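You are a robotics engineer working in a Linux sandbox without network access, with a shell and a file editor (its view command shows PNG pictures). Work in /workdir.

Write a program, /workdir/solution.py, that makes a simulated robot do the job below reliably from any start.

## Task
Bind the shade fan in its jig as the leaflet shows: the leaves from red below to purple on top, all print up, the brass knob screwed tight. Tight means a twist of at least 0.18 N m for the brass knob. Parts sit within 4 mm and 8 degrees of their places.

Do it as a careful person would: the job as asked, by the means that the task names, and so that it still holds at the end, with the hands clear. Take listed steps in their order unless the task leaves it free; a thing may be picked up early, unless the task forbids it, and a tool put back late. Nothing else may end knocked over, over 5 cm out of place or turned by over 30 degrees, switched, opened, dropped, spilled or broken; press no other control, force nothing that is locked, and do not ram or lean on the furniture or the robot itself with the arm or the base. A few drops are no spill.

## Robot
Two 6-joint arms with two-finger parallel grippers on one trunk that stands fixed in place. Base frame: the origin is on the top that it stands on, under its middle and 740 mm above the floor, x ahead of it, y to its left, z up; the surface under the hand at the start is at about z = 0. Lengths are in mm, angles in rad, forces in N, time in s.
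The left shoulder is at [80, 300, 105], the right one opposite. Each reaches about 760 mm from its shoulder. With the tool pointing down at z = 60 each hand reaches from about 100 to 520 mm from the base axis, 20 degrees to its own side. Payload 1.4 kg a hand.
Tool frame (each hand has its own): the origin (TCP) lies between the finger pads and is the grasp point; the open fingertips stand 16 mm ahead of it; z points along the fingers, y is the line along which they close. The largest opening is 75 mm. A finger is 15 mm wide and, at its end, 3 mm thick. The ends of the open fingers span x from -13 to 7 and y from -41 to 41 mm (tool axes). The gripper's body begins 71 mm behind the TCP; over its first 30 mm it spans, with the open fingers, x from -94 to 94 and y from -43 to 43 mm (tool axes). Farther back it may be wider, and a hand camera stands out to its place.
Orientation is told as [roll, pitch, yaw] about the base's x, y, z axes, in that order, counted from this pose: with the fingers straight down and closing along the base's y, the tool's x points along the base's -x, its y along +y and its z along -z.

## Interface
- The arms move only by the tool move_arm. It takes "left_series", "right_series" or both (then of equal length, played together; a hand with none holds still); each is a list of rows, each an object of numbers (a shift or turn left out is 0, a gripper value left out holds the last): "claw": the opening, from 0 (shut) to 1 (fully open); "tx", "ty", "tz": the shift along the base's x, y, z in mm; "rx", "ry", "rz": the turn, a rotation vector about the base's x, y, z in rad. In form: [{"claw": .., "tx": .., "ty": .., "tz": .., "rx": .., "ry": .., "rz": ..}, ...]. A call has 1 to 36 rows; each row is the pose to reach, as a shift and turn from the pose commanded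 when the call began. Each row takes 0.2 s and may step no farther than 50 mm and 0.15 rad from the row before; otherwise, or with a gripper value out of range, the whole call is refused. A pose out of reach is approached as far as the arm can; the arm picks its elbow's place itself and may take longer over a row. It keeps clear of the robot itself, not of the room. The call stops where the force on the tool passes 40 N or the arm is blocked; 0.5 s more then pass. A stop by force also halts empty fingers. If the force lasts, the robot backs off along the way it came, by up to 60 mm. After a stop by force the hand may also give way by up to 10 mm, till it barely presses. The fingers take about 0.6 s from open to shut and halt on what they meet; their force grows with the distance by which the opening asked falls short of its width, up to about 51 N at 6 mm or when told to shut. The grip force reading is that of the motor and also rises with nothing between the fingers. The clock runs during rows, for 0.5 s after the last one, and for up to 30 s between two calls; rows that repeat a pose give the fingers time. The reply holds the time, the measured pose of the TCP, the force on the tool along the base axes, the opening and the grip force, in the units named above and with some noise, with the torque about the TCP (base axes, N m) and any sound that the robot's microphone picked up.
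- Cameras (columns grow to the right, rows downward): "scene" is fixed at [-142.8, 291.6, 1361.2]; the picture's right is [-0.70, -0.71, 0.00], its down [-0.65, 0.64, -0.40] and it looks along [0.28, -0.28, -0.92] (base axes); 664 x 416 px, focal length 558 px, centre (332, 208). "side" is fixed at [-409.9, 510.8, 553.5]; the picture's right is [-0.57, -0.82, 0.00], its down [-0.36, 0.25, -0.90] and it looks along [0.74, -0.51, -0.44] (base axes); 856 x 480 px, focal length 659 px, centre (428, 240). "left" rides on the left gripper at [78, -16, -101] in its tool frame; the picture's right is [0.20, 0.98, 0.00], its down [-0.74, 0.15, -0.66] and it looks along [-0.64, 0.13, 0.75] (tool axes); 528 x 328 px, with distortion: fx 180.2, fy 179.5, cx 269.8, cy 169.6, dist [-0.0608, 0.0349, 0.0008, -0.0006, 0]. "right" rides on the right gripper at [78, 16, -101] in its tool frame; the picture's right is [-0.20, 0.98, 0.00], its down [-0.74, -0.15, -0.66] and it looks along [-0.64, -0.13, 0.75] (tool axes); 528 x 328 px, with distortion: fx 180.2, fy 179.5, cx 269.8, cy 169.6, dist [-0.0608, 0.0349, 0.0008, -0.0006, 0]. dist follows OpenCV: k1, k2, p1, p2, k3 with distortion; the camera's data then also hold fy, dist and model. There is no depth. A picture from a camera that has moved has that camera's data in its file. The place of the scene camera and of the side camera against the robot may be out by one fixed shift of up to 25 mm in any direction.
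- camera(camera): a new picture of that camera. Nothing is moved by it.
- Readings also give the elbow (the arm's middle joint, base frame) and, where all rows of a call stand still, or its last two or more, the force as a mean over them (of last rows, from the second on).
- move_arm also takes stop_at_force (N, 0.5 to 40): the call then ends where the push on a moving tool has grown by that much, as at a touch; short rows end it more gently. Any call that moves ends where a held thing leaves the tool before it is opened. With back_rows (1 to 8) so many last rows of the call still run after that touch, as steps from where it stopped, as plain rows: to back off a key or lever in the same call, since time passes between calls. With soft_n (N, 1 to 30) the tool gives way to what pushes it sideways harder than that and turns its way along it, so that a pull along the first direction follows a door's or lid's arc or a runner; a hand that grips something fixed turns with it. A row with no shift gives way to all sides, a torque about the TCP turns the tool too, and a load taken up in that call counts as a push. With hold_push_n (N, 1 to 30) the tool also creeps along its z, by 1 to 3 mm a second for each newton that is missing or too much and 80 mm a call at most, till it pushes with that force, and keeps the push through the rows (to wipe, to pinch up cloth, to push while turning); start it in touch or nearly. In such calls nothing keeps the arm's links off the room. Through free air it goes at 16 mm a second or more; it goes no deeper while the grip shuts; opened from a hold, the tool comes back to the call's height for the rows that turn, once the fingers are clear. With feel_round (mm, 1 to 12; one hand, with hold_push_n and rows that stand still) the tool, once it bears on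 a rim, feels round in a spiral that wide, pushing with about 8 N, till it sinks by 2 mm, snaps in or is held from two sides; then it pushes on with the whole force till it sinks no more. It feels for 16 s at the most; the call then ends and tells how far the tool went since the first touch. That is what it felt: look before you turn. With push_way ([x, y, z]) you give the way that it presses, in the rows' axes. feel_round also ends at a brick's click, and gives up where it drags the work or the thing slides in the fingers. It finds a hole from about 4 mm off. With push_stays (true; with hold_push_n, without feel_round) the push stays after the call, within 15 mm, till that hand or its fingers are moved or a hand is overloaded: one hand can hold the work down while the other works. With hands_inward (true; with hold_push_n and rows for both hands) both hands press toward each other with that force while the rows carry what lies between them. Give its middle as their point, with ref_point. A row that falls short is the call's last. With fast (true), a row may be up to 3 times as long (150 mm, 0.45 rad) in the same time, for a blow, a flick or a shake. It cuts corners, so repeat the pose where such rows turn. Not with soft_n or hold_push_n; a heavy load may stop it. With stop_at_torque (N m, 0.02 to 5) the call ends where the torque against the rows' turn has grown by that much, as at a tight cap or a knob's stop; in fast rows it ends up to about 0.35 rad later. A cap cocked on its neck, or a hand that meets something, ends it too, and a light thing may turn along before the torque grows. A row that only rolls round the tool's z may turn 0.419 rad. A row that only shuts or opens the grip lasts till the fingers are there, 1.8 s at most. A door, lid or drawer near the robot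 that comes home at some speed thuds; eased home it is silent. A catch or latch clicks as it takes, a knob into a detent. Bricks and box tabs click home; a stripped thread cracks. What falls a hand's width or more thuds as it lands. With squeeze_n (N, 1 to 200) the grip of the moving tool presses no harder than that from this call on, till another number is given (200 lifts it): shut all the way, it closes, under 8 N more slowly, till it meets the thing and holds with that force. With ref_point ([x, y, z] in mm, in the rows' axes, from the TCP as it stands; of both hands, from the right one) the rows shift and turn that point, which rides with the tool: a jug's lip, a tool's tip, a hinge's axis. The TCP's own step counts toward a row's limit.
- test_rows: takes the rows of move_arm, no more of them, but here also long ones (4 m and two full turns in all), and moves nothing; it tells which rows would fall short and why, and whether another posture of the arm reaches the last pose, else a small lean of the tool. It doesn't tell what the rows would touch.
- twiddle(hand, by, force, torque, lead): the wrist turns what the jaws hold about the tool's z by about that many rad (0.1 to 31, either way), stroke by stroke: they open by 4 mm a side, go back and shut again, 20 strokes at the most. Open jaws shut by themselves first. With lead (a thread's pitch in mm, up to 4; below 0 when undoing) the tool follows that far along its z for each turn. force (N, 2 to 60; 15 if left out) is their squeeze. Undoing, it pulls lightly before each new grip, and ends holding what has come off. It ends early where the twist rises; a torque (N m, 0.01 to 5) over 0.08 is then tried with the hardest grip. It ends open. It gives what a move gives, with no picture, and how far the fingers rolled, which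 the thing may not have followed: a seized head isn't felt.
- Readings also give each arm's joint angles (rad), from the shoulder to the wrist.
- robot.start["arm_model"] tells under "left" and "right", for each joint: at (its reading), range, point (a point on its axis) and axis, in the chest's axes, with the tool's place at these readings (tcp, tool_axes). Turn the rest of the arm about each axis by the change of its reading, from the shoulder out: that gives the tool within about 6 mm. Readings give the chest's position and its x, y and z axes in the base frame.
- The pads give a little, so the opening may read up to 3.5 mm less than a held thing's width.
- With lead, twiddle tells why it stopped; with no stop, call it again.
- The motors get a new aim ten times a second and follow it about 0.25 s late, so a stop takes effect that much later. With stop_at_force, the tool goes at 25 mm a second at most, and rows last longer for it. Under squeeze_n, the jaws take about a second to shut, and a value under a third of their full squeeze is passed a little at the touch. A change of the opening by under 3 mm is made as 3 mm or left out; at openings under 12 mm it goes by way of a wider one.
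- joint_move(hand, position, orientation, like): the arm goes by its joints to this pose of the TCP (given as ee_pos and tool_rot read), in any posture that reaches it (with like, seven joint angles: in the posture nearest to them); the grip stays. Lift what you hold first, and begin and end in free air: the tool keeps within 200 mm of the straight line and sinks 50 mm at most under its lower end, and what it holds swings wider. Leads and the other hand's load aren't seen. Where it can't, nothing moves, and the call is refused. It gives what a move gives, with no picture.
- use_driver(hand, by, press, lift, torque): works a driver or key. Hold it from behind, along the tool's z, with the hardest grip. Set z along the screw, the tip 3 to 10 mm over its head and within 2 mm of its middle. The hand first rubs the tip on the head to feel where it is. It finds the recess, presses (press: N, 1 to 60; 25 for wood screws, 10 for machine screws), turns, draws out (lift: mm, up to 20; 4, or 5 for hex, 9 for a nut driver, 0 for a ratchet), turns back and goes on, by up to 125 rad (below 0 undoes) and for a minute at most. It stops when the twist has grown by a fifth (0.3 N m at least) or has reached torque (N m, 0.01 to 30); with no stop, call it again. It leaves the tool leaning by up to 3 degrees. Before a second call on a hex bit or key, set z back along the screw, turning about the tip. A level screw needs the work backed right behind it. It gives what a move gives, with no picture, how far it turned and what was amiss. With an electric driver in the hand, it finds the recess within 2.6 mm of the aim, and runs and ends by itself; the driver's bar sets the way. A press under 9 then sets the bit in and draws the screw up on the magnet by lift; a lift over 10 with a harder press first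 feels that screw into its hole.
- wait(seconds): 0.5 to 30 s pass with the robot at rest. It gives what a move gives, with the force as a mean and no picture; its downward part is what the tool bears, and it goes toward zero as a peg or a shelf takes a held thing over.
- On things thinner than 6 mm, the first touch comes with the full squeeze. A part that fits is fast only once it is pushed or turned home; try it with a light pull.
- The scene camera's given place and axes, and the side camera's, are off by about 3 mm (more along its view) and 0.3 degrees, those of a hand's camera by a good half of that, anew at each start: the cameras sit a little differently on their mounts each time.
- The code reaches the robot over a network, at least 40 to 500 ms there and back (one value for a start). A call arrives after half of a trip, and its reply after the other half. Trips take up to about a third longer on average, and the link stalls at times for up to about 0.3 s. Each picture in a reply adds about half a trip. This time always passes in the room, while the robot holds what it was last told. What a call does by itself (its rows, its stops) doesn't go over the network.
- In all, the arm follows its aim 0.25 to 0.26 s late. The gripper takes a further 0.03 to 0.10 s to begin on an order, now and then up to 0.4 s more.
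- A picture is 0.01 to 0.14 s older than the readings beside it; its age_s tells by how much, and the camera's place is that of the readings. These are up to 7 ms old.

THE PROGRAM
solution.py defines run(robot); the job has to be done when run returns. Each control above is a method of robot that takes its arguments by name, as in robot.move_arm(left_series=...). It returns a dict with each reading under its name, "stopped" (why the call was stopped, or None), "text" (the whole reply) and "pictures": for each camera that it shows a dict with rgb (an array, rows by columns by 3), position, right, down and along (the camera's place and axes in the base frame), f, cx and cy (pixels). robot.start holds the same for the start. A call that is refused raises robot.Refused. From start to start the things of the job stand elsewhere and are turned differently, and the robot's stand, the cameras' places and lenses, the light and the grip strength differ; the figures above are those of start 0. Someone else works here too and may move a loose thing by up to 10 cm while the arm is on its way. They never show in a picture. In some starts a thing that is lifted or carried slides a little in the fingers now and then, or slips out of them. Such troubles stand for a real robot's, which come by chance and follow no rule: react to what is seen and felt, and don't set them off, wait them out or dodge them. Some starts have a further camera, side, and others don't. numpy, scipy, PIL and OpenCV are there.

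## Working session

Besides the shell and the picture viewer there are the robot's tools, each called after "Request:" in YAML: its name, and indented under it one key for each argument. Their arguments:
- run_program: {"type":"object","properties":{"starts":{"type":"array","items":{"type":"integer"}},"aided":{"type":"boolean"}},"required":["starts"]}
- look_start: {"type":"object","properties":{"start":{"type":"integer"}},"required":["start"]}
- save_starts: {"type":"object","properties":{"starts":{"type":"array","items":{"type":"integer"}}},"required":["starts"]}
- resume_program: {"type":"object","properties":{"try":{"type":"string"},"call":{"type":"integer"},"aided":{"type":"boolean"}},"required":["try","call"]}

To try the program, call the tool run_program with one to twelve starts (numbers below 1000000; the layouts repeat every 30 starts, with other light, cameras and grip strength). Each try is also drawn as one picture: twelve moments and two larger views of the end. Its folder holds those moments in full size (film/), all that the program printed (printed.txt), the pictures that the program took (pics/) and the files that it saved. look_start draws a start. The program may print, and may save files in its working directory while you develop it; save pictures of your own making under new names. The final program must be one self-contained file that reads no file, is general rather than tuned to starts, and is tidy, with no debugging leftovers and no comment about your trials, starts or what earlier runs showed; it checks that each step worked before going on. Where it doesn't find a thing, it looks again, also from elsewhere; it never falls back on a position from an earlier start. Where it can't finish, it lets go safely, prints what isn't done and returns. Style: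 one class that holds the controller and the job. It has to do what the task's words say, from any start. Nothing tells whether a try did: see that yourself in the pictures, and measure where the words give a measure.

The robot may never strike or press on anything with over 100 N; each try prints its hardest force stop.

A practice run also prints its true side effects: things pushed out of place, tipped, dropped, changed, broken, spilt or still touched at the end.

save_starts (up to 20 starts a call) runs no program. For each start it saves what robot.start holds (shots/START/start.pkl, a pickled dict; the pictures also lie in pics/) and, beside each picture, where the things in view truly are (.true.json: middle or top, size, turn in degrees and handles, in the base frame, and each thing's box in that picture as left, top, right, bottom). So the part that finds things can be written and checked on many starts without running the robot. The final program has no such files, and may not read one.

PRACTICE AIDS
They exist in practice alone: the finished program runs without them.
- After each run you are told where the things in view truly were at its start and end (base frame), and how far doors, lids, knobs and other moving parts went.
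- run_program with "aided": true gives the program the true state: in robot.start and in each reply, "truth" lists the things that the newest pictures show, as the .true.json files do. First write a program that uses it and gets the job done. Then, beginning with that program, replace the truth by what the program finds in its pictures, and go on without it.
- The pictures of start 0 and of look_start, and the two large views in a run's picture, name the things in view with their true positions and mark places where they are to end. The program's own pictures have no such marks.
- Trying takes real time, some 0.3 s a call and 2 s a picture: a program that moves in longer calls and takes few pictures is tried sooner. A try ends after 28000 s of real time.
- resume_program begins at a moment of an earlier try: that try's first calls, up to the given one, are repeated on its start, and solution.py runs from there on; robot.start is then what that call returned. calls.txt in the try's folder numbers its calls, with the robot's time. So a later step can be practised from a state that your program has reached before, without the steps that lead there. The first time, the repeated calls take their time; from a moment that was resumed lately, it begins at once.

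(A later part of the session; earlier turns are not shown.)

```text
truly, at the end (base frame, mm): binding jig middle [305.0, -120.0, 32.0], turned -90.0 degrees; back cover middle [162.0, -52.0, 22.0], turned 68.0 degrees; red shade leaf middle [382.0, 123.0, 16.0], turned -93.0 degrees; orange shade leaf middle [356.0, -353.0, 16.0], turned -95.0 degrees; yellow shade leaf middle [209.0, -338.0, 16.0], turned -94.0 degrees; green shade leaf middle [308.0, 125.0, 16.0], turned -91.0 degrees; teal shade leaf middle [160.0, 130.0, 16.0], turned -90.0 degrees; blue shade leaf middle [282.0, -346.0, 16.0], turned -99.0 degrees; purple shade leaf middle [429.0, -361.0, 16.0], turned -97.0 degrees; front cover middle [234.0, 128.0, 16.0], turned -94.0 degrees; brass knob middle [194.0, -217.0, 7.0], turned -56.0 degrees; leaf rest middle [319.0, -349.0, 7.0], turned -96.0 degrees; tape cuttings box middle [575.0, 335.0, 35.0], turned -90.0 degrees; cover rest middle [410.0, -120.0, 7.0], turned -90.0 degrees; leaf rest middle [271.0, 127.0, 7.0], turned -92.0 degrees; leaflet middle [596.0, -135.0, 133.0], turned -86.0 degrees
layers 0 wall 0 cpu 0 [] 0
Traceback (most recent call last):
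  File "solution.py", line 1620, in run
    try: s.run()
         ~~~~~^^
  File "solution.py", line 1495, in run
    self.explore()
    ~~~~~~~~~~~~^^
  File "solution.py", line 1573, in explore
    super().explore();s.note('PLACES',s.scene_shift[:2,3],{k:tuple(np.round(six(T)[[0,1,5]]).astype(int).tolist()) for k,T in s.places.items()})
    ~~~~~~~~~~~~~~~^^
  File "solution.py", line 871, in explore
    self.park()
    ~~~~~~~~~^^
  File "solution.py", line 829, in park
    self.travel(level(*(self.arm.base + (-30, side * 260)), CRUISE, side * 1.7) @ pose(DOWN))
    ~~~~~~~~~~~^^^^^^^^^^^^^^^^^^^^^^^^^^^^^^^^^^^^^^^^^^^^^^^^^^^^^^^^^^^^^^^^^^^^^^^^^^^^^^
  File "solution.py", line 789, in travel
    marks = self.way(forward(self.arm, self.aims[self.hand]), T)
  File "solution.py", line 769, in way
    ends = [self.aloft(start), self.aloft(end)]
            ~~~~~~~~~~^^^^^^^
  File "solution.py", line 761, in aloft
    push[:2] += unit(T[:2, 3] - centre) * max(0, room - norm(points[:, :2] - centre, axis=1).min())
numpy._core._exceptions._UFuncOutputCastingError: Cannot cast ufunc 'add' output from dtype('float64') to dtype('int64') with casting rule 'same_kind'

start 14: the program crashed; ended at 0 s after 0 calls; force stops 0; side effects: none; picture: runs/022_start14/film.png
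truly, at the start (base frame, mm): binding jig middle [309.0, -148.0, 32.0], turned 89.0 degrees; back cover middle [156.0, -67.0, 22.0], turned -102.0 degrees; red shade leaf middle [410.0, 148.0, 16.0], turned -88.0 degrees; orange shade leaf middle [350.0, -407.0, 16.0], turned -104.0 degrees; yellow shade leaf middle [208.0, -368.0, 16.0], turned -103.0 degrees; green shade leaf middle [336.0, 143.0, 16.0], turned -86.0 degrees; teal shade leaf middle [188.0, 135.0, 16.0], turned -85.0 degrees; blue shade leaf middle [279.0, -388.0, 16.0], turned -108.0 degrees; purple shade leaf middle [422.0, -427.0, 16.0], turned -106.0 degrees; front cover middle [262.0, 139.0, 16.0], turned -89.0 degrees; brass knob middle [193.0, -244.0, 7.0], turned -19.0 degrees; leaf rest middle [315.0, -397.0, 7.0], turned -105.0 degrees; tape cuttings box middle [575.0, 335.0, 35.0], turned -90.0 degrees; cover rest middle [410.0, -120.0, 7.0], turned -90.0 degrees; leaf rest middle [299.0, 141.0, 7.0], turned -87.0 degrees; leaflet middle [601.0, -92.0, 133.0], turned -85.0 degrees
truly, at the end (base frame, mm): binding jig middle [309.0, -148.0, 32.0], turned 89.0 degrees; back cover middle [156.0, -67.0, 22.0], turned -102.0 degrees; red shade leaf middle [410.0, 148.0, 16.0], turned -88.0 degrees; orange shade leaf middle [350.0, -407.0, 16.0], turned -104.0 degrees; yellow shade leaf middle [208.0, -368.0, 16.0], turned -103.0 degrees; green shade leaf middle [336.0, 143.0, 16.0], turned -86.0 degrees; teal shade leaf middle [188.0, 135.0, 16.0], turned -85.0 degrees; blue shade leaf middle [279.0, -388.0, 16.0], turned -108.0 degrees; purple shade leaf middle [422.0, -427.0, 16.0], turned -106.0 degrees; front cover middle [262.0, 139.0, 16.0], turned -89.0 degrees; brass knob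 middle [193.0, -244.0, 7.0], turned -19.0 degrees; leaf rest middle [315.0, -397.0, 7.0], turned -105.0 degrees; tape cuttings box middle [575.0, 335.0, 35.0], turned -90.0 degrees; cover rest middle [410.0, -120.0, 7.0], turned -90.0 degrees; leaf rest middle [299.0, 141.0, 7.0], turned -87.0 degrees; leaflet middle [601.0, -92.0, 133.0], turned -85.0 degrees
layers 0 wall 0 cpu 1 [] 0
Traceback (most recent call last):
  File "solution.py", line 1620, in run
    try: s.run()
         ~~~~~^^
  File "solution.py", line 1495, in run
    self.explore()
    ~~~~~~~~~~~~^^
  File "solution.py", line 1573, in explore
    super().explore();s.note('PLACES',s.scene_shift[:2,3],{k:tuple(np.round(six(T)[[0,1,5]]).astype(int).tolist()) for k,T in s.places.items()})
    ~~~~~~~~~~~~~~~^^
  File "solution.py", line 871, in explore
    self.park()
    ~~~~~~~~~^^
  File "solution.py", line 829, in park
    self.travel(level(*(self.arm.base + (-30, side * 260)), CRUISE, side * 1.7) @ pose(DOWN))
    ~~~~~~~~~~~^^^^^^^^^^^^^^^^^^^^^^^^^^^^^^^^^^^^^^^^^^^^^^^^^^^^^^^^^^^^^^^^^^^^^^^^^^^^^^
  File "solution.py", line 789, in travel
    marks = self.way(forward(self.arm, self.aims[self.hand]), T)
  File "solution.py", line 769, in way
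    ends = [self.aloft(start), self.aloft(end)]
            ~~~~~~~~~~^^^^^^^
  File "solution.py", line 761, in aloft
    push[:2] += unit(T[:2, 3] - centre) * max(0, room - norm(points[:, :2] - centre, axis=1).min())
numpy._core._exceptions._UFuncOutputCastingError: Cannot cast ufunc 'add' output from dtype('float64') to dtype('int64') with casting rule 'same_kind'

start 16: the program crashed; ended at 0 s after 0 calls; force stops 0; side effects: none; picture: runs/022_start16/film.png
truly, at the start (base frame, mm): binding jig middle [281.0, -131.0, 32.0], turned 100.0 degrees; back cover middle [428.0, -113.0, 36.0], turned -104.0 degrees; red shade leaf middle [351.0, 102.0, 16.0], turned -95.0 degrees; orange shade leaf middle [320.0, -375.0, 16.0], turned -62.0 degrees; yellow shade leaf middle [188.0, -442.0, 16.0], turned -61.0 degrees; green shade leaf middle [277.0, 106.0, 16.0], turned -93.0 degrees; teal shade leaf middle [129.0, 116.0, 16.0], turned -92.0 degrees; blue shade leaf middle [254.0, -408.0, 16.0], turned -66.0 degrees; purple shade leaf middle [386.0, -341.0, 16.0], turned -64.0 degrees; front cover middle [203.0, 111.0, 16.0], turned -96.0 degrees; brass knob middle [141.0, -145.0, 7.0], turned -164.0 degrees; leaf rest middle [287.0, -391.0, 7.0], turned -63.0 degrees; tape cuttings box middle [575.0, 335.0, 35.0], turned -90.0 degrees; cover rest middle [428.0, -113.0, 7.0], turned -104.0 degrees; leaf rest middle [240.0, 109.0, 7.0], turned -94.0 degrees; leaflet middle [597.0, -79.0, 133.0], turned -89.0 degrees
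truly, at the end (base frame, mm): binding jig middle [281.0, -131.0, 32.0], turned 100.0 degrees; back cover middle [428.0, -113.0, 36.0], turned -104.0 degrees; red shade leaf middle [351.0, 102.0, 16.0], turned -95.0 degrees; orange shade leaf middle [320.0, -375.0, 16.0], turned -62.0 degrees; yellow shade leaf middle [188.0, -442.0, 16.0], turned -61.0 degrees; green shade leaf middle [277.0, 106.0, 16.0], turned -93.0 degrees; teal shade leaf middle [129.0, 116.0, 16.0], turned -92.0 degrees; blue shade leaf middle [254.0, -408.0, 16.0], turned -66.0 degrees; purple shade leaf middle [386.0, -341.0, 16.0], turned -64.0 degrees; front cover middle [203.0, 111.0, 16.0], turned -96.0 degrees; brass knob middle [141.0, -145.0, 7.0], turned -164.0 degrees; leaf rest middle [287.0, -391.0, 7.0], turned -63.0 degrees; tape cuttings box middle [575.0, 335.0, 35.0], turned -90.0 degrees; cover rest middle [428.0, -113.0, 7.0], turned -104.0 degrees; leaf rest middle [240.0, 109.0, 7.0], turned -94.0 degrees; leaflet middle [597.0, -79.0, 133.0], turned -89.0 degrees
layers 0 wall 0 cpu 1 [] 0
Traceback (most recent call last):
  File "solution.py", line 1620, in run
    try: s.run()
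         ~~~~~^^
  File "solution.py", line 1495, in run
    self.explore()
    ~~~~~~~~~~~~^^
  File "solution.py", line 1573, in explore
    super().explore();s.note('PLACES',s.scene_shift[:2,3],{k:tuple(np.round(six(T)[[0,1,5]]).astype(int).tolist()) for k,T in s.places.items()})
    ~~~~~~~~~~~~~~~^^
  File "solution.py", line 871, in explore
    self.park()
    ~~~~~~~~~^^
  File "solution.py", line 829, in park
    self.travel(level(*(self.arm.base + (-30, side * 260)), CRUISE, side * 1.7) @ pose(DOWN))
    ~~~~~~~~~~~^^^^^^^^^^^^^^^^^^^^^^^^^^^^^^^^^^^^^^^^^^^^^^^^^^^^^^^^^^^^^^^^^^^^^^^^^^^^^^
  File "solution.py", line 789, in travel
    marks = self.way(forward(self.arm, self.aims[self.hand]), T)
  File "solution.py", line 769, in way
    ends = [self.aloft(start), self.aloft(end)]
            ~~~~~~~~~~^^^^^^^
  File "solution.py", line 761, in aloft
    push[:2] += unit(T[:2, 3] - centre) * max(0, room - norm(points[:, :2] - centre, axis=1).min())
numpy._core._exceptions._UFuncOutputCastingError: Cannot cast ufunc 'add' output from dtype('float64') to dtype('int64') with casting rule 'same_kind'

start 17: the program crashed; ended at 0 s after 0 calls; force stops 0; side effects: none; picture: runs/022_start17/film.png
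truly, at the start (base frame, mm): binding jig middle [305.0, -120.0, 32.0], turned -90.0 degrees; back cover middle [424.0, -170.0, 36.0], turned -98.0 degrees; red shade leaf middle [328.0, 158.0, 16.0], turned -78.0 degrees; orange shade leaf middle [343.0, -372.0, 16.0], turned -75.0 degrees; yellow shade leaf middle [200.0, -409.0, 16.0], turned -74.0 degrees; green shade leaf middle [256.0, 141.0, 16.0], turned -76.0 degrees; teal shade leaf middle [112.0, 107.0, 16.0], turned -75.0 degrees; blue shade leaf middle [271.0, -391.0, 16.0], turned -79.0 degrees; purple shade leaf middle [415.0, -354.0, 16.0], turned -77.0 degrees; front cover middle [184.0, 124.0, 16.0], turned -79.0 degrees; brass knob middle [187.0, -208.0, 7.0], turned 19.0 degrees; leaf rest middle [307.0, -382.0, 7.0], turned -76.0 degrees; cover rest middle [424.0, -170.0, 7.0], turned -98.0 degrees; tape cuttings box middle [575.0, 335.0, 35.0], turned -90.0 degrees; leaf rest middle [220.0, 132.0, 7.0], turned -77.0 degrees; leaflet middle [596.0, -106.0, 133.0], turned -88.0 degrees
truly, at the end (base frame, mm): binding jig middle [305.0, -120.0, 32.0], turned -90.0 degrees; back cover middle [424.0, -170.0, 36.0], turned -98.0 degrees; red shade leaf middle [328.0, 158.0, 16.0], turned -78.0 degrees; orange shade leaf middle [343.0, -372.0, 16.0], turned -75.0 degrees; yellow shade leaf middle [200.0, -409.0, 16.0], turned -74.0 degrees; green shade leaf middle [256.0, 141.0, 16.0], turned -76.0 degrees; teal shade leaf middle [112.0, 107.0, 16.0], turned -75.0 degrees; blue shade leaf middle [271.0, -391.0, 16.0], turned -79.0 degrees; purple shade leaf middle [415.0, -354.0, 16.0], turned -77.0 degrees; front cover middle [184.0, 124.0, 16.0], turned -79.0 degrees; brass knob middle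 [187.0, -208.0, 7.0], turned 19.0 degrees; leaf rest middle [307.0, -382.0, 7.0], turned -76.0 degrees; cover rest middle [424.0, -170.0, 7.0], turned -98.0 degrees; tape cuttings box middle [575.0, 335.0, 35.0], turned -90.0 degrees; leaf rest middle [220.0, 132.0, 7.0], turned -77.0 degrees; leaflet middle [596.0, -106.0, 133.0], turned -88.0 degrees
layers 0 wall 0 cpu 1 [] 0
Traceback (most recent call last):
  File "solution.py", line 1620, in run
    try: s.run()
         ~~~~~^^
  File "solution.py", line 1495, in run
    self.explore()
    ~~~~~~~~~~~~^^
  File "solution.py", line 1573, in explore
    super().explore();s.note('PLACES',s.scene_shift[:2,3],{k:tuple(np.round(six(T)[[0,1,5]]).astype(int).tolist()) for k,T in s.places.items()})
    ~~~~~~~~~~~~~~~^^
  File "solution.py", line 871, in explore
    self.park()
    ~~~~~~~~~^^
  File "solution.py", line 829, in park
    self.travel(level(*(self.arm.base + (-30, side * 260)), CRUISE, side * 1.7) @ pose(DOWN))
    ~~~~~~~~~~~^^^^^^^^^^^^^^^^^^^^^^^^^^^^^^^^^^^^^^^^^^^^^^^^^^^^^^^^^^^^^^^^^^^^^^^^^^^^^^
  File "solution.py", line 789, in travel
    marks = self.way(forward(self.arm, self.aims[self.hand]), T)
  File "solution.py", line 769, in way
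    ends = [self.aloft(start), self.aloft(end)]
            ~~~~~~~~~~^^^^^^^
  File "solution.py", line 761, in aloft
    push[:2] += unit(T[:2, 3] - centre) * max(0, room - norm(points[:, :2] - centre, axis=1).min())
numpy._core._exceptions._UFuncOutputCastingError: Cannot cast ufunc 'add' output from dtype('float64') to dtype('int64') with casting rule 'same_kind'

start 19: the program crashed; ended at 0 s after 0 calls; force stops 0; side effects: none; picture: runs/022_start19/film.png
truly, at the start (base frame, mm): binding jig middle [211.0, -166.0, 32.0], turned -173.0 degrees; back cover middle [421.0, -166.0, 36.0], turned 101.0 degrees; red shade leaf middle [354.0, 87.0, 16.0], turned -99.0 degrees; orange shade leaf middle [352.0, -362.0, 16.0], turned -83.0 degrees; yellow shade leaf middle [204.0, -377.0, 16.0], turned -82.0 degrees; green shade leaf middle [281.0, 97.0, 16.0], turned -97.0 degrees; teal shade leaf middle [134.0, 117.0, 16.0], turned -96.0 degrees; blue shade leaf middle [278.0, -369.0, 16.0], turned -87.0 degrees; purple shade leaf middle [425.0, -355.0, 16.0], turned -85.0 degrees; front cover middle [207.0, 107.0, 16.0], turned -100.0 degrees; brass knob middle [222.0, -46.0, 7.0], turned -151.0 degrees; leaf rest middle [315.0, -366.0, 7.0], turned -84.0 degrees; cover rest middle [434.0, -166.0, 7.0], turned -82.0 degrees; tape cuttings box middle [575.0, 335.0, 35.0], turned -90.0 degrees; leaflet middle [586.0, -98.0, 133.0], turned -91.0 degrees; leaf rest middle [244.0, 102.0, 7.0], turned -98.0 degrees
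truly, at the end (base frame, mm): binding jig middle [211.0, -166.0, 32.0], turned -173.0 degrees; back cover middle [421.0, -166.0, 36.0], turned 101.0 degrees; red shade leaf middle [354.0, 87.0, 16.0], turned -99.0 degrees; orange shade leaf middle [352.0, -362.0, 16.0], turned -83.0 degrees; yellow shade leaf middle [204.0, -377.0, 16.0], turned -82.0 degrees; green shade leaf middle [281.0, 97.0, 16.0], turned -97.0 degrees; teal shade leaf middle [134.0, 117.0, 16.0], turned -96.0 degrees; blue shade leaf middle [278.0, -369.0, 16.0], turned -87.0 degrees; purple shade leaf middle [425.0, -355.0, 16.0], turned -85.0 degrees; front cover middle [207.0, 107.0, 16.0], turned -100.0 degrees; brass knob middle [222.0, -46.0, 7.0], turned -151.0 degrees; leaf rest middle [315.0, -366.0, 7.0], turned -84.0 degrees; cover rest middle [434.0, -166.0, 7.0], turned -82.0 degrees; tape cuttings box middle [575.0, 335.0, 35.0], turned -90.0 degrees; leaflet middle [586.0, -98.0, 133.0], turned -91.0 degrees; leaf rest middle [244.0, 102.0, 7.0], turned -98.0 degrees
layers 0 wall 0 cpu 1 [] 0
Traceback (most recent call last):
  File "solution.py", line 1620, in run
    try: s.run()
         ~~~~~^^
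  File "solution.py", line 1495, in run
    self.explore()
    ~~~~~~~~~~~~^^
  File "solution.py", line 1573, in explore
    super().explore();s.note('PLACES',s.scene_shift[:2,3],{k:tuple(np.round(six(T)[[0,1,5]]).astype(int).tolist()) for k,T in s.places.items()})
    ~~~~~~~~~~~~~~~^^
  File "solution.py", line 871, in explore
    self.park()
    ~~~~~~~~~^^
  File "solution.py", line 829, in park
    self.travel(level(*(self.arm.base + (-30, side * 260)), CRUISE, side * 1.7) @ pose(DOWN))
    ~~~~~~~~~~~^^^^^^^^^^^^^^^^^^^^^^^^^^^^^^^^^^^^^^^^^^^^^^^^^^^^^^^^^^^^^^^^^^^^^^^^^^^^^^
  File "solution.py", line 789, in travel
    marks = self.way(forward(self.arm, self.aims[self.hand]), T)
  File "solution.py", line 769, in way
    ends = [self.aloft(start), self.aloft(end)]
            ~~~~~~~~~~^^^^^^^
  File "solution.py", line 761, in aloft
    push[:2] += unit(T[:2, 3] - centre) * max(0, room - norm(points[:, :2] - centre, axis=1).min())
numpy._core._exceptions._UFuncOutputCastingError: Cannot cast ufunc 'add' output from dtype('float64') to dtype('int64') with casting rule 'same_kind'

start 20: the program crashed; ended at 0 s after 0 calls; force stops 0; side effects: none; picture: runs/022_start20/film.png
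truly, at the start (base frame, mm): binding jig middle [300.0, -142.0, 32.0], turned 82.0 degrees; back cover middle [406.0, -194.0, 36.0], turned -84.0 degrees; red shade leaf middle [374.0, 122.0, 16.0], turned -91.0 degrees; orange shade leaf middle [353.0, -383.0, 16.0], turned -87.0 degrees; yellow shade leaf middle [205.0, -387.0, 16.0], turned -86.0 degrees; green shade leaf middle [300.0, 123.0, 16.0], turned -89.0 degrees; teal shade leaf middle [152.0, 124.0, 16.0], turned -88.0 degrees; blue shade leaf middle [279.0, -385.0, 16.0], turned -91.0 degrees; purple shade leaf middle [427.0, -380.0, 16.0], turned -89.0 degrees; front cover middle [226.0, 123.0, 16.0], turned -92.0 degrees; brass knob middle [159.0, -233.0, 7.0], turned 167.0 degrees; cover rest middle [406.0, -194.0, 7.0], turned -84.0 degrees; leaf rest middle [316.0, -384.0, 7.0], turned -88.0 degrees; tape cuttings box middle [575.0, 335.0, 35.0], turned -90.0 degrees; leaf rest middle [263.0, 123.0, 7.0], turned -90.0 degrees; dye lot cards box middle [615.0, -465.0, 30.0], turned -90.0 degrees
truly, at the end (base frame, mm): binding jig middle [300.0, -142.0, 32.0], turned 82.0 degrees; back cover middle [406.0, -194.0, 36.0], turned -84.0 degrees; red shade leaf middle [374.0, 122.0, 16.0], turned -91.0 degrees; orange shade leaf middle [353.0, -383.0, 16.0], turned -87.0 degrees; yellow shade leaf middle [205.0, -387.0, 16.0], turned -86.0 degrees; green shade leaf middle [300.0, 123.0, 16.0], turned -89.0 degrees; teal shade leaf middle [152.0, 124.0, 16.0], turned -88.0 degrees; blue shade leaf middle [279.0, -385.0, 16.0], turned -91.0 degrees; purple shade leaf middle [427.0, -380.0, 16.0], turned -89.0 degrees; front cover middle [226.0, 123.0, 16.0], turned -92.0 degrees; brass knob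 middle [159.0, -233.0, 7.0], turned 167.0 degrees; cover rest middle [406.0, -194.0, 7.0], turned -84.0 degrees; leaf rest middle [316.0, -384.0, 7.0], turned -88.0 degrees; tape cuttings box middle [575.0, 335.0, 35.0], turned -90.0 degrees; leaf rest middle [263.0, 123.0, 7.0], turned -90.0 degrees; dye lot cards box middle [615.0, -465.0, 30.0], turned -90.0 degrees
layers 0 wall 0 cpu 0 [] 0
Traceback (most recent call last):
  File "solution.py", line 1620, in run
    try: s.run()
         ~~~~~^^
  File "solution.py", line 1495, in run
    self.explore()
    ~~~~~~~~~~~~^^
  File "solution.py", line 1573, in explore
    super().explore();s.note('PLACES',s.scene_shift[:2,3],{k:tuple(np.round(six(T)[[0,1,5]]).astype(int).tolist()) for k,T in s.places.items()})
    ~~~~~~~~~~~~~~~^^
  File "solution.py", line 871, in explore
    self.park()
    ~~~~~~~~~^^
  File "solution.py", line 829, in park
    self.travel(level(*(self.arm.base + (-30, side * 260)), CRUISE, side * 1.7) @ pose(DOWN))
    ~~~~~~~~~~~^^^^^^^^^^^^^^^^^^^^^^^^^^^^^^^^^^^^^^^^^^^^^^^^^^^^^^^^^^^^^^^^^^^^^^^^^^^^^^
  File "solution.py", line 789, in travel
    marks = self.way(forward(self.arm, self.aims[self.hand]), T)
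  File "solution.py", line 769, in way
    ends = [self.aloft(start), self.aloft(end)]
            ~~~~~~~~~~^^^^^^^
  File "solution.py", line 761, in aloft
    push[:2] += unit(T[:2, 3] - centre) * max(0, room - norm(points[:, :2] - centre, axis=1).min())
numpy._core._exceptions._UFuncOutputCastingError: Cannot cast ufunc 'add' output from dtype('float64') to dtype('int64') with casting rule 'same_kind'

start 21: the program crashed; ended at 0 s after 0 calls; force stops 0; side effects: none; picture: runs/022_start21/film.png
truly, at the start (base frame, mm): binding jig middle [252.0, 283.0, 32.0], turned -53.0 degrees; back cover middle [469.0, 295.0, 22.0], turned -84.0 degrees; red shade leaf middle [430.0, 516.0, 16.0], turned -95.0 degrees; orange shade leaf middle [351.0, 26.0, 16.0], turned -100.0 degrees; yellow shade leaf middle [206.0, 54.0, 16.0], turned -99.0 degrees; green shade leaf middle [356.0, 521.0, 16.0], turned -93.0 degrees; teal shade leaf middle [208.0, 532.0, 16.0], turned -92.0 degrees; blue shade leaf middle [278.0, 40.0, 16.0], turned -104.0 degrees; purple shade leaf middle [424.0, 13.0, 16.0], turned -102.0 degrees; front cover middle [282.0, 527.0, 16.0], turned -96.0 degrees; brass knob middle [102.0, 172.0, 7.0], turned -112.0 degrees; teal t-shirt middle [429.0, -450.0, 2.0], its own corners (two of the hem, then the upper outer ends) [[660.0, -617.0, 2.0], [660.0, -284.0, 2.0], [314.0, -198.0, 3.0], [314.0, -702.0, 3.0]], the middle of its top edge [226.0, -450.0, 2.0], 100% lying open; leaf rest middle [319.0, 524.0, 7.0], turned -94.0 degrees; dye lot cards box middle [615.0, -65.0, 30.0], turned -90.0 degrees; leaf rest middle [315.0, 33.0, 7.0], turned -101.0 degrees; tape cuttings box middle [575.0, 735.0, 35.0], turned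 -90.0 degrees
truly, at the end (base frame, mm): binding jig middle [252.0, 283.0, 32.0], turned -53.0 degrees; back cover middle [469.0, 295.0, 22.0], turned -84.0 degrees; red shade leaf middle [430.0, 516.0, 16.0], turned -95.0 degrees; orange shade leaf middle [351.0, 26.0, 16.0], turned -100.0 degrees; yellow shade leaf middle [206.0, 54.0, 16.0], turned -99.0 degrees; green shade leaf middle [356.0, 521.0, 16.0], turned -93.0 degrees; teal shade leaf middle [208.0, 532.0, 16.0], turned -92.0 degrees; blue shade leaf middle [278.0, 40.0, 16.0], turned -104.0 degrees; purple shade leaf middle [424.0, 13.0, 16.0], turned -102.0 degrees; front cover middle [282.0, 527.0, 16.0], turned -96.0 degrees; brass knob middle [102.0, 172.0, 7.0], turned -112.0 degrees; teal t-shirt middle [429.0, -450.0, 2.0], its own corners (two of the hem, then the upper outer ends) [[660.0, -617.0, 2.0], [660.0, -284.0, 2.0], [314.0, -198.0, 3.0], [314.0, -702.0, 3.0]], the middle of its top edge [226.0, -450.0, 2.0], 100% lying open; leaf rest middle [319.0, 524.0, 7.0], turned -94.0 degrees; dye lot cards box middle [615.0, -65.0, 30.0], turned -90.0 degrees; leaf rest middle [315.0, 33.0, 7.0], turned -101.0 degrees; tape cuttings box middle [575.0, 735.0, 35.0], turned -90.0 degrees
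layers 0 wall 0 cpu 1 [] 0
Traceback (most recent call last):
  File "solution.py", line 1620, in run
    try: s.run()
         ~~~~~^^
  File "solution.py", line 1495, in run
    self.explore()
    ~~~~~~~~~~~~^^
  File "solution.py", line 1573, in explore
    super().explore();s.note('PLACES',s.scene_shift[:2,3],{k:tuple(np.round(six(T)[[0,1,5]]).astype(int).tolist()) for k,T in s.places.items()})
    ~~~~~~~~~~~~~~~^^
  File "solution.py", line 871, in explore
    self.park()
    ~~~~~~~~~^^
  File "solution.py", line 829, in park
    self.travel(level(*(self.arm.base + (-30, side * 260)), CRUISE, side * 1.7) @ pose(DOWN))
    ~~~~~~~~~~~^^^^^^^^^^^^^^^^^^^^^^^^^^^^^^^^^^^^^^^^^^^^^^^^^^^^^^^^^^^^^^^^^^^^^^^^^^^^^^
  File "solution.py", line 789, in travel
    marks = self.way(forward(self.arm, self.aims[self.hand]), T)
  File "solution.py", line 769, in way
    ends = [self.aloft(start), self.aloft(end)]
            ~~~~~~~~~~^^^^^^^
  File "solution.py", line 761, in aloft
    push[:2] += unit(T[:2, 3] - centre) * max(0, room - norm(points[:, :2] - centre, axis=1).min())
numpy._core._exceptions._UFuncOutputCastingError: Cannot cast ufunc 'add' output from dtype('float64') to dtype('int64') with casting rule 'same_kind'

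start 22: the program crashed; ended at 0 s after 0 calls; force stops 0; side effects: none; picture: runs/022_start22/film.png
truly, at the start (base frame, mm): binding jig middle [305.0, -220.0, 32.0], turned -90.0 degrees; back cover middle [164.0, -255.0, 22.0], turned -87.0 degrees; red shade leaf middle [388.0, 75.0, 16.0], turned -70.0 degrees; orange shade leaf middle [305.0, -493.0, 16.0], turned -76.0 degrees; yellow shade leaf middle [161.0, -528.0, 16.0], turned -75.0 degrees; green shade leaf middle [319.0, 48.0, 16.0], turned -68.0 degrees; teal shade leaf middle [181.0, -6.0, 16.0], turned -67.0 degrees; blue shade leaf middle [233.0, -511.0, 16.0], turned -80.0 degrees; purple shade leaf middle [377.0, -476.0, 16.0], turned -78.0 degrees; front cover middle [250.0, 21.0, 16.0], turned -71.0 degrees; brass knob middle [166.0, -158.0, 7.0], turned 129.0 degrees; cover rest middle [410.0, -220.0, 7.0], turned -90.0 degrees; tape cuttings box middle [575.0, 235.0, 35.0], turned -90.0 degrees; leaflet middle [601.0, -205.0, 133.0], turned -91.0 degrees; leaf rest middle [269.0, -502.0, 7.0], turned -77.0 degrees; leaf rest middle [284.0, 34.0, 7.0], turned -69.0 degrees
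truly, at the end (base frame, mm): binding jig middle [305.0, -220.0, 32.0], turned -90.0 degrees; back cover middle [164.0, -255.0, 22.0], turned -87.0 degrees; red shade leaf middle [388.0, 75.0, 16.0], turned -70.0 degrees; orange shade leaf middle [305.0, -493.0, 16.0], turned -76.0 degrees; yellow shade leaf middle [161.0, -528.0, 16.0], turned -75.0 degrees; green shade leaf middle [319.0, 48.0, 16.0], turned -68.0 degrees; teal shade leaf middle [181.0, -6.0, 16.0], turned -67.0 degrees; blue shade leaf middle [233.0, -511.0, 16.0], turned -80.0 degrees; purple shade leaf middle [377.0, -476.0, 16.0], turned -78.0 degrees; front cover middle [250.0, 21.0, 16.0], turned -71.0 degrees; brass knob middle [166.0, -158.0, 7.0], turned 129.0 degrees; cover rest middle [410.0, -220.0, 7.0], turned -90.0 degrees; tape cuttings box middle [575.0, 235.0, 35.0], turned -90.0 degrees; leaflet middle [601.0, -205.0, 133.0], turned -91.0 degrees; leaf rest middle [269.0, -502.0, 7.0], turned -77.0 degrees; leaf rest middle [284.0, 34.0, 7.0], turned -69.0 degrees
layers 0 wall 0 cpu 1 [] 0
Traceback (most recent call last):
  File "solution.py", line 1620, in run
    try: s.run()
         ~~~~~^^
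  File "solution.py", line 1495, in run
    self.explore()
    ~~~~~~~~~~~~^^
  File "solution.py", line 1573, in explore
    super().explore();s.note('PLACES',s.scene_shift[:2,3],{k:tuple(np.round(six(T)[[0,1,5]]).astype(int).tolist()) for k,T in s.places.items()})
    ~~~~~~~~~~~~~~~^^
  File "solution.py", line 871, in explore
    self.park()
    ~~~~~~~~~^^
  File "solution.py", line 829, in park
    self.travel(level(*(self.arm.base + (-30, side * 260)), CRUISE, side * 1.7) @ pose(DOWN))
    ~~~~~~~~~~~^^^^^^^^^^^^^^^^^^^^^^^^^^^^^^^^^^^^^^^^^^^^^^^^^^^^^^^^^^^^^^^^^^^^^^^^^^^^^^
  File "solution.py", line 789, in travel
    marks = self.way(forward(self.arm, self.aims[self.hand]), T)
  File "solution.py", line 769, in way
    ends = [self.aloft(start), self.aloft(end)]
            ~~~~~~~~~~^^^^^^^
  File "solution.py", line 761, in aloft
    push[:2] += unit(T[:2, 3] - centre) * max(0, room - norm(points[:, :2] - centre, axis=1).min())
numpy._core._exceptions._UFuncOutputCastingError: Cannot cast ufunc 'add' output from dtype('float64') to dtype('int64') with casting rule 'same_kind'

start 23: the program crashed; ended at 0 s after 0 calls; force stops 0; side effects: none; picture: runs/022_start23/film.png
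truly, at the start (base frame, mm): binding jig middle [242.0, -172.0, 32.0], turned 150.0 degrees; back cover middle [443.0, -284.0, 35.0], turned 115.0 degrees; red shade leaf middle [383.0, 45.0, 16.0], turned -100.0 degrees; orange shade leaf middle [373.0, -484.0, 16.0], turned -102.0 degrees; yellow shade leaf middle [229.0, -450.0, 16.0], turned -101.0 degrees; green shade leaf middle [310.0, 57.0, 16.0], turned -98.0 degrees; teal shade leaf middle [164.0, 80.0, 16.0], turned -97.0 degrees; blue shade leaf middle [301.0, -467.0, 16.0], turned -106.0 degrees; purple shade leaf middle [445.0, -501.0, 16.0], turned -104.0 degrees; front cover middle [237.0, 68.0, 16.0], turned -101.0 degrees; brass knob middle [475.0, -130.0, 7.0], turned -110.0 degrees; tape cuttings box middle [575.0, 235.0, 35.0], turned -90.0 degrees; leaf rest middle [337.0, -475.0, 7.0], turned -103.0 degrees; leaf rest middle [274.0, 62.0, 7.0], turned -99.0 degrees; teal t-shirt middle [429.0, -950.0, 2.0], its own corners (two of the hem, then the upper outer ends) [[660.0, -1117.0, 2.0], [660.0, -784.0, 2.0], [314.0, -698.0, 3.0], [314.0, -1202.0, 3.0]], the middle of its top edge [226.0, -950.0, 2.0], 100% lying open; dye lot cards box middle [615.0, -565.0, 30.0], turned -90.0 degrees
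truly, at the end (base frame, mm): binding jig middle [242.0, -172.0, 32.0], turned 150.0 degrees; back cover middle [443.0, -284.0, 35.0], turned 115.0 degrees; red shade leaf middle [383.0, 45.0, 16.0], turned -100.0 degrees; orange shade leaf middle [373.0, -484.0, 16.0], turned -102.0 degrees; yellow shade leaf middle [229.0, -450.0, 16.0], turned -101.0 degrees; green shade leaf middle [310.0, 57.0, 16.0], turned -98.0 degrees; teal shade leaf middle [164.0, 80.0, 16.0], turned -97.0 degrees; blue shade leaf middle [301.0, -467.0, 16.0], turned -106.0 degrees; purple shade leaf middle [445.0, -501.0, 16.0], turned -104.0 degrees; front cover middle [237.0, 68.0, 16.0], turned -101.0 degrees; brass knob middle [475.0, -130.0, 7.0], turned -110.0 degrees; tape cuttings box middle [575.0, 235.0, 35.0], turned -90.0 degrees; leaf rest middle [337.0, -475.0, 7.0], turned -103.0 degrees; leaf rest middle [274.0, 62.0, 7.0], turned -99.0 degrees; teal t-shirt middle [429.0, -950.0, 2.0], its own corners (two of the hem, then the upper outer ends) [[660.0, -1117.0, 2.0], [660.0, -784.0, 2.0], [314.0, -698.0, 3.0], [314.0, -1202.0, 3.0]], the middle of its top edge [226.0, -950.0, 2.0], 100% lying open; dye lot cards box middle [615.0, -565.0, 30.0], turned -90.0 degrees
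layers 0 wall 0 cpu 1 [] 0
Traceback (most recent call last):
  File "solution.py", line 1620, in run
    try: s.run()
         ~~~~~^^
  File "solution.py", line 1495, in run
    self.explore()
    ~~~~~~~~~~~~^^
  File "solution.py", line 1573, in explore
    super().explore();s.note('PLACES',s.scene_shift[:2,3],{k:tuple(np.round(six(T)[[0,1,5]]).astype(int).tolist()) for k,T in s.places.items()})
    ~~~~~~~~~~~~~~~^^
  File "solution.py", line 871, in explore
    self.park()
    ~~~~~~~~~^^
  File "solution.py", line 829, in park
    self.travel(level(*(self.arm.base + (-30, side * 260)), CRUISE, side * 1.7) @ pose(DOWN))
    ~~~~~~~~~~~^^^^^^^^^^^^^^^^^^^^^^^^^^^^^^^^^^^^^^^^^^^^^^^^^^^^^^^^^^^^^^^^^^^^^^^^^^^^^^
  File "solution.py", line 789, in travel
    marks = self.way(forward(self.arm, self.aims[self.hand]), T)
  File "solution.py", line 769, in way
    ends = [self.aloft(start), self.aloft(end)]
            ~~~~~~~~~~^^^^^^^
  File "solution.py", line 761, in aloft
    push[:2] += unit(T[:2, 3] - centre) * max(0, room - norm(points[:, :2] - centre, axis=1).min())
numpy._core._exceptions._UFuncOutputCastingError: Cannot cast ufunc 'add' output from dtype('float64') to dtype('int64') with casting rule 'same_kind'
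```

```bash
cd /workdir && ls && cat build.sh && wc -l src/*.py && cat src/a_geo.py
```

```text
D.npy
an1.py
an2.py
arm0.py
ba.py
build.sh
cal.py
cal2.py
cal_jig.py
crop.py
ctl0.py
dev.py
e1.py
e2.py
e3.py
e4.py
ed.py
feas.py
fing.py
kin.py
knobfits.pkl
knobfits0.pkl
knobfits1.pkl
lib.py
mont.py
o1.txt
o2.txt
off.pkl
old
pics
plot.py
runs
selff.pkl
selfs.pkl
shots
solution.py
src
start0
t1.py
t10.py
t11.py
t12.py
t13.py
t14.py
t15.py
t16.py
t17.py
t18.py
t19.py
t2.py
t20.py
t21.py
t22.py
t23.py
t24.py
t25.py
t26.py
t27.py
t28.py
t29.py
t3.py
t30.py
t31.py
t32.py
t33.py
t33_0.txt
t33_1.txt
t34.py
t34_0.txt
t34_1.txt
t35.py
t36.py
t37.py
t38.py
t4.py
t5.py
t6.py
t7.py
t8.py
t9.py
tab.py
tr.py
track0.pkl
track1.pkl
v
vis0.py
xbase.py
zoom.py
cd /workdir; cat src/a_geo.py src/b_vis.py $(ls src/c_find.py 2>/dev/null) src/d_job.py src/x_dev.py src/x_run.py > solution.py; python3 -c "import solution"
  118 src/a_geo.py
  295 src/b_vis.py
  155 src/c_find.py
  938 src/d_job.py
   12 src/x_dev.py
  105 src/x_exp1.py
   24 src/x_knob.py
  106 src/x_run.py
   16 src/x_self.py
 1769 total
import re
from types import SimpleNamespace

import cv2
import numpy as np
from numpy.linalg import inv, norm
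from scipy.spatial.transform import Rotation

UP = np.array([0., 0., 1.])
DOWN = np.diag([-1., 1., -1.])


# ---------------------------------------------------------------- poses (4 x 4, mm)

def unit(v):
    return v / np.maximum(norm(v, axis=-1, keepdims=True), 1e-9)


def turn(vector):
    return Rotation.from_rotvec(vector).as_matrix()


def rotation_vector(R):
    return Rotation.from_matrix(R[:3, :3]).as_rotvec()


def pose(R=np.eye(3), t=(0, 0, 0)):
    T = np.eye(4)
    T[:3, :3], T[:3, 3] = R, t
    return T


def shift(x=0, y=0, z=0):
    return pose(t=(x, y, z))


def level(x, y, z, yaw):
    return pose(turn(UP * yaw), (x, y, z))


def yaw_of(T):
    return np.arctan2(T[1, 0], T[0, 0])


def apply(T, points):
    return np.asarray(points, float) @ T[:3, :3].T + T[:3, 3]


# ---------------------------------------------------------------- arm kinematics

JOINTS = [0, 1, 3, 4, 5, 6]


def make_arm(model, chest):
    """The measures of one arm, worked out from the robot's own model of it."""
    arm = SimpleNamespace(
        at=np.array(model['at'])[JOINTS], range=np.array(model['range'])[JOINTS],
        points=np.array(model['point'])[JOINTS] + chest, axes=unit(np.array(model['axis'])[JOINTS]),
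        tool=pose(turn(rotation_vector(np.array(model['tool_axes']).T)), np.array(model['tcp']) + chest))
    tool, points, axes = chain(arm, np.array([0, 0, 1, 1, 1, 0]) * np.pi / 2)
    arm.sign = np.sign([axes[0, 2], axes[4, 0], axes[5, 2]])
    arm.base = points[0, :2]
    arm.shoulder = np.array([points[1, 0] - points[0, 0], points[1, 2]])
    arm.upper = points[2, 2] - points[1, 2]
    arm.fore = (points[3] - points[2])[[0, 2]]
    arm.drop = points[3, 2] - points[4, 2]
    arm.wrist = apply(inv(tool), [points[5, 0], points[5, 1], points[4, 2]])
    return arm


def chain(arm, q):
    """The tool's pose at these joint angles, and a point and the direction of each joint's axis."""
    T, points, axes = np.eye(4), [], []
    for point, axis, R in zip(arm.points, arm.axes, turn(arm.axes * (q - arm.at)[:, None])):
        points.append(apply(T, point))
        axes.append(T[:3, :3] @ axis)
        T = T @ pose(R, point - R @ point)
    return T @ arm.tool, np.array(points), np.array(axes)


def forward(arm, q):
    return chain(arm, q)[0]


def inverse(arm, T):
    """Joint angles for a pose of the tool, whatever their limits."""
    wrist = apply(T, arm.wrist)
    out = wrist[:2] - arm.base
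    heading = np.arctan2(out[1], out[0])
    c, s = unit(out)
    M = np.array([[c, s, 0], [-s, c, 0], [0, 0, 1]]) @ T[:3, :3] @ DOWN
    pitch, side, roll = np.arctan2(M[0, 2], M[2, 2]), -np.arcsin(M[1, 2]), np.arctan2(M[1, 0], M[1, 1])
    r = norm(out) + arm.drop * np.sin(pitch) - arm.shoulder[0]
    z = wrist[2] + arm.drop * np.cos(pitch) - arm.shoulder[1]
    fore = norm(arm.fore)
    cosine = np.clip((r * r + z * z - arm.upper ** 2 - fore ** 2) / (2 * arm.upper * fore), -1, 1)
    bend = np.arccos(cosine)
    lift = np.arctan2(r, z) - np.arctan2(fore * np.sin(bend), arm.upper + fore * cosine)
    elbow = bend + np.pi / 2 - np.arctan2(*arm.fore)
    return np.array([arm.sign[0] * heading, lift, elbow, pitch + np.pi - lift - elbow,
                     np.pi / 2 + arm.sign[1] * side, arm.sign[2] * roll])


def slack(arm, q):
    """How far the nearest joint is from an end of its range, or the elbow from being straight."""
    straight = np.pi / 2 - np.arctan2(*arm.fore)
    return min((q - arm.range[:, 0]).min(), (arm.range[:, 1] - q).min(), q[2] - straight - .3)


def lean_to_reach(arm, T):
    """Joint angles for this pose, with the fingers leaning outward as far as the wrist needs it."""
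    out = unit(T[:2, 3] - arm.base)
    for lean in np.arange(0, .9, .03):
        q = inverse(arm, pose(turn(lean * np.array([out[1], -out[0], 0])) @ T[:3, :3], T[:3, 3]))
        if q[3] < arm.range[3, 1] - .05 and slack(arm, np.r_[q[:5], 0]) > .04:
            break
    return np.clip(q, arm.range[:, 0] + .04, arm.range[:, 1] - .04)
```

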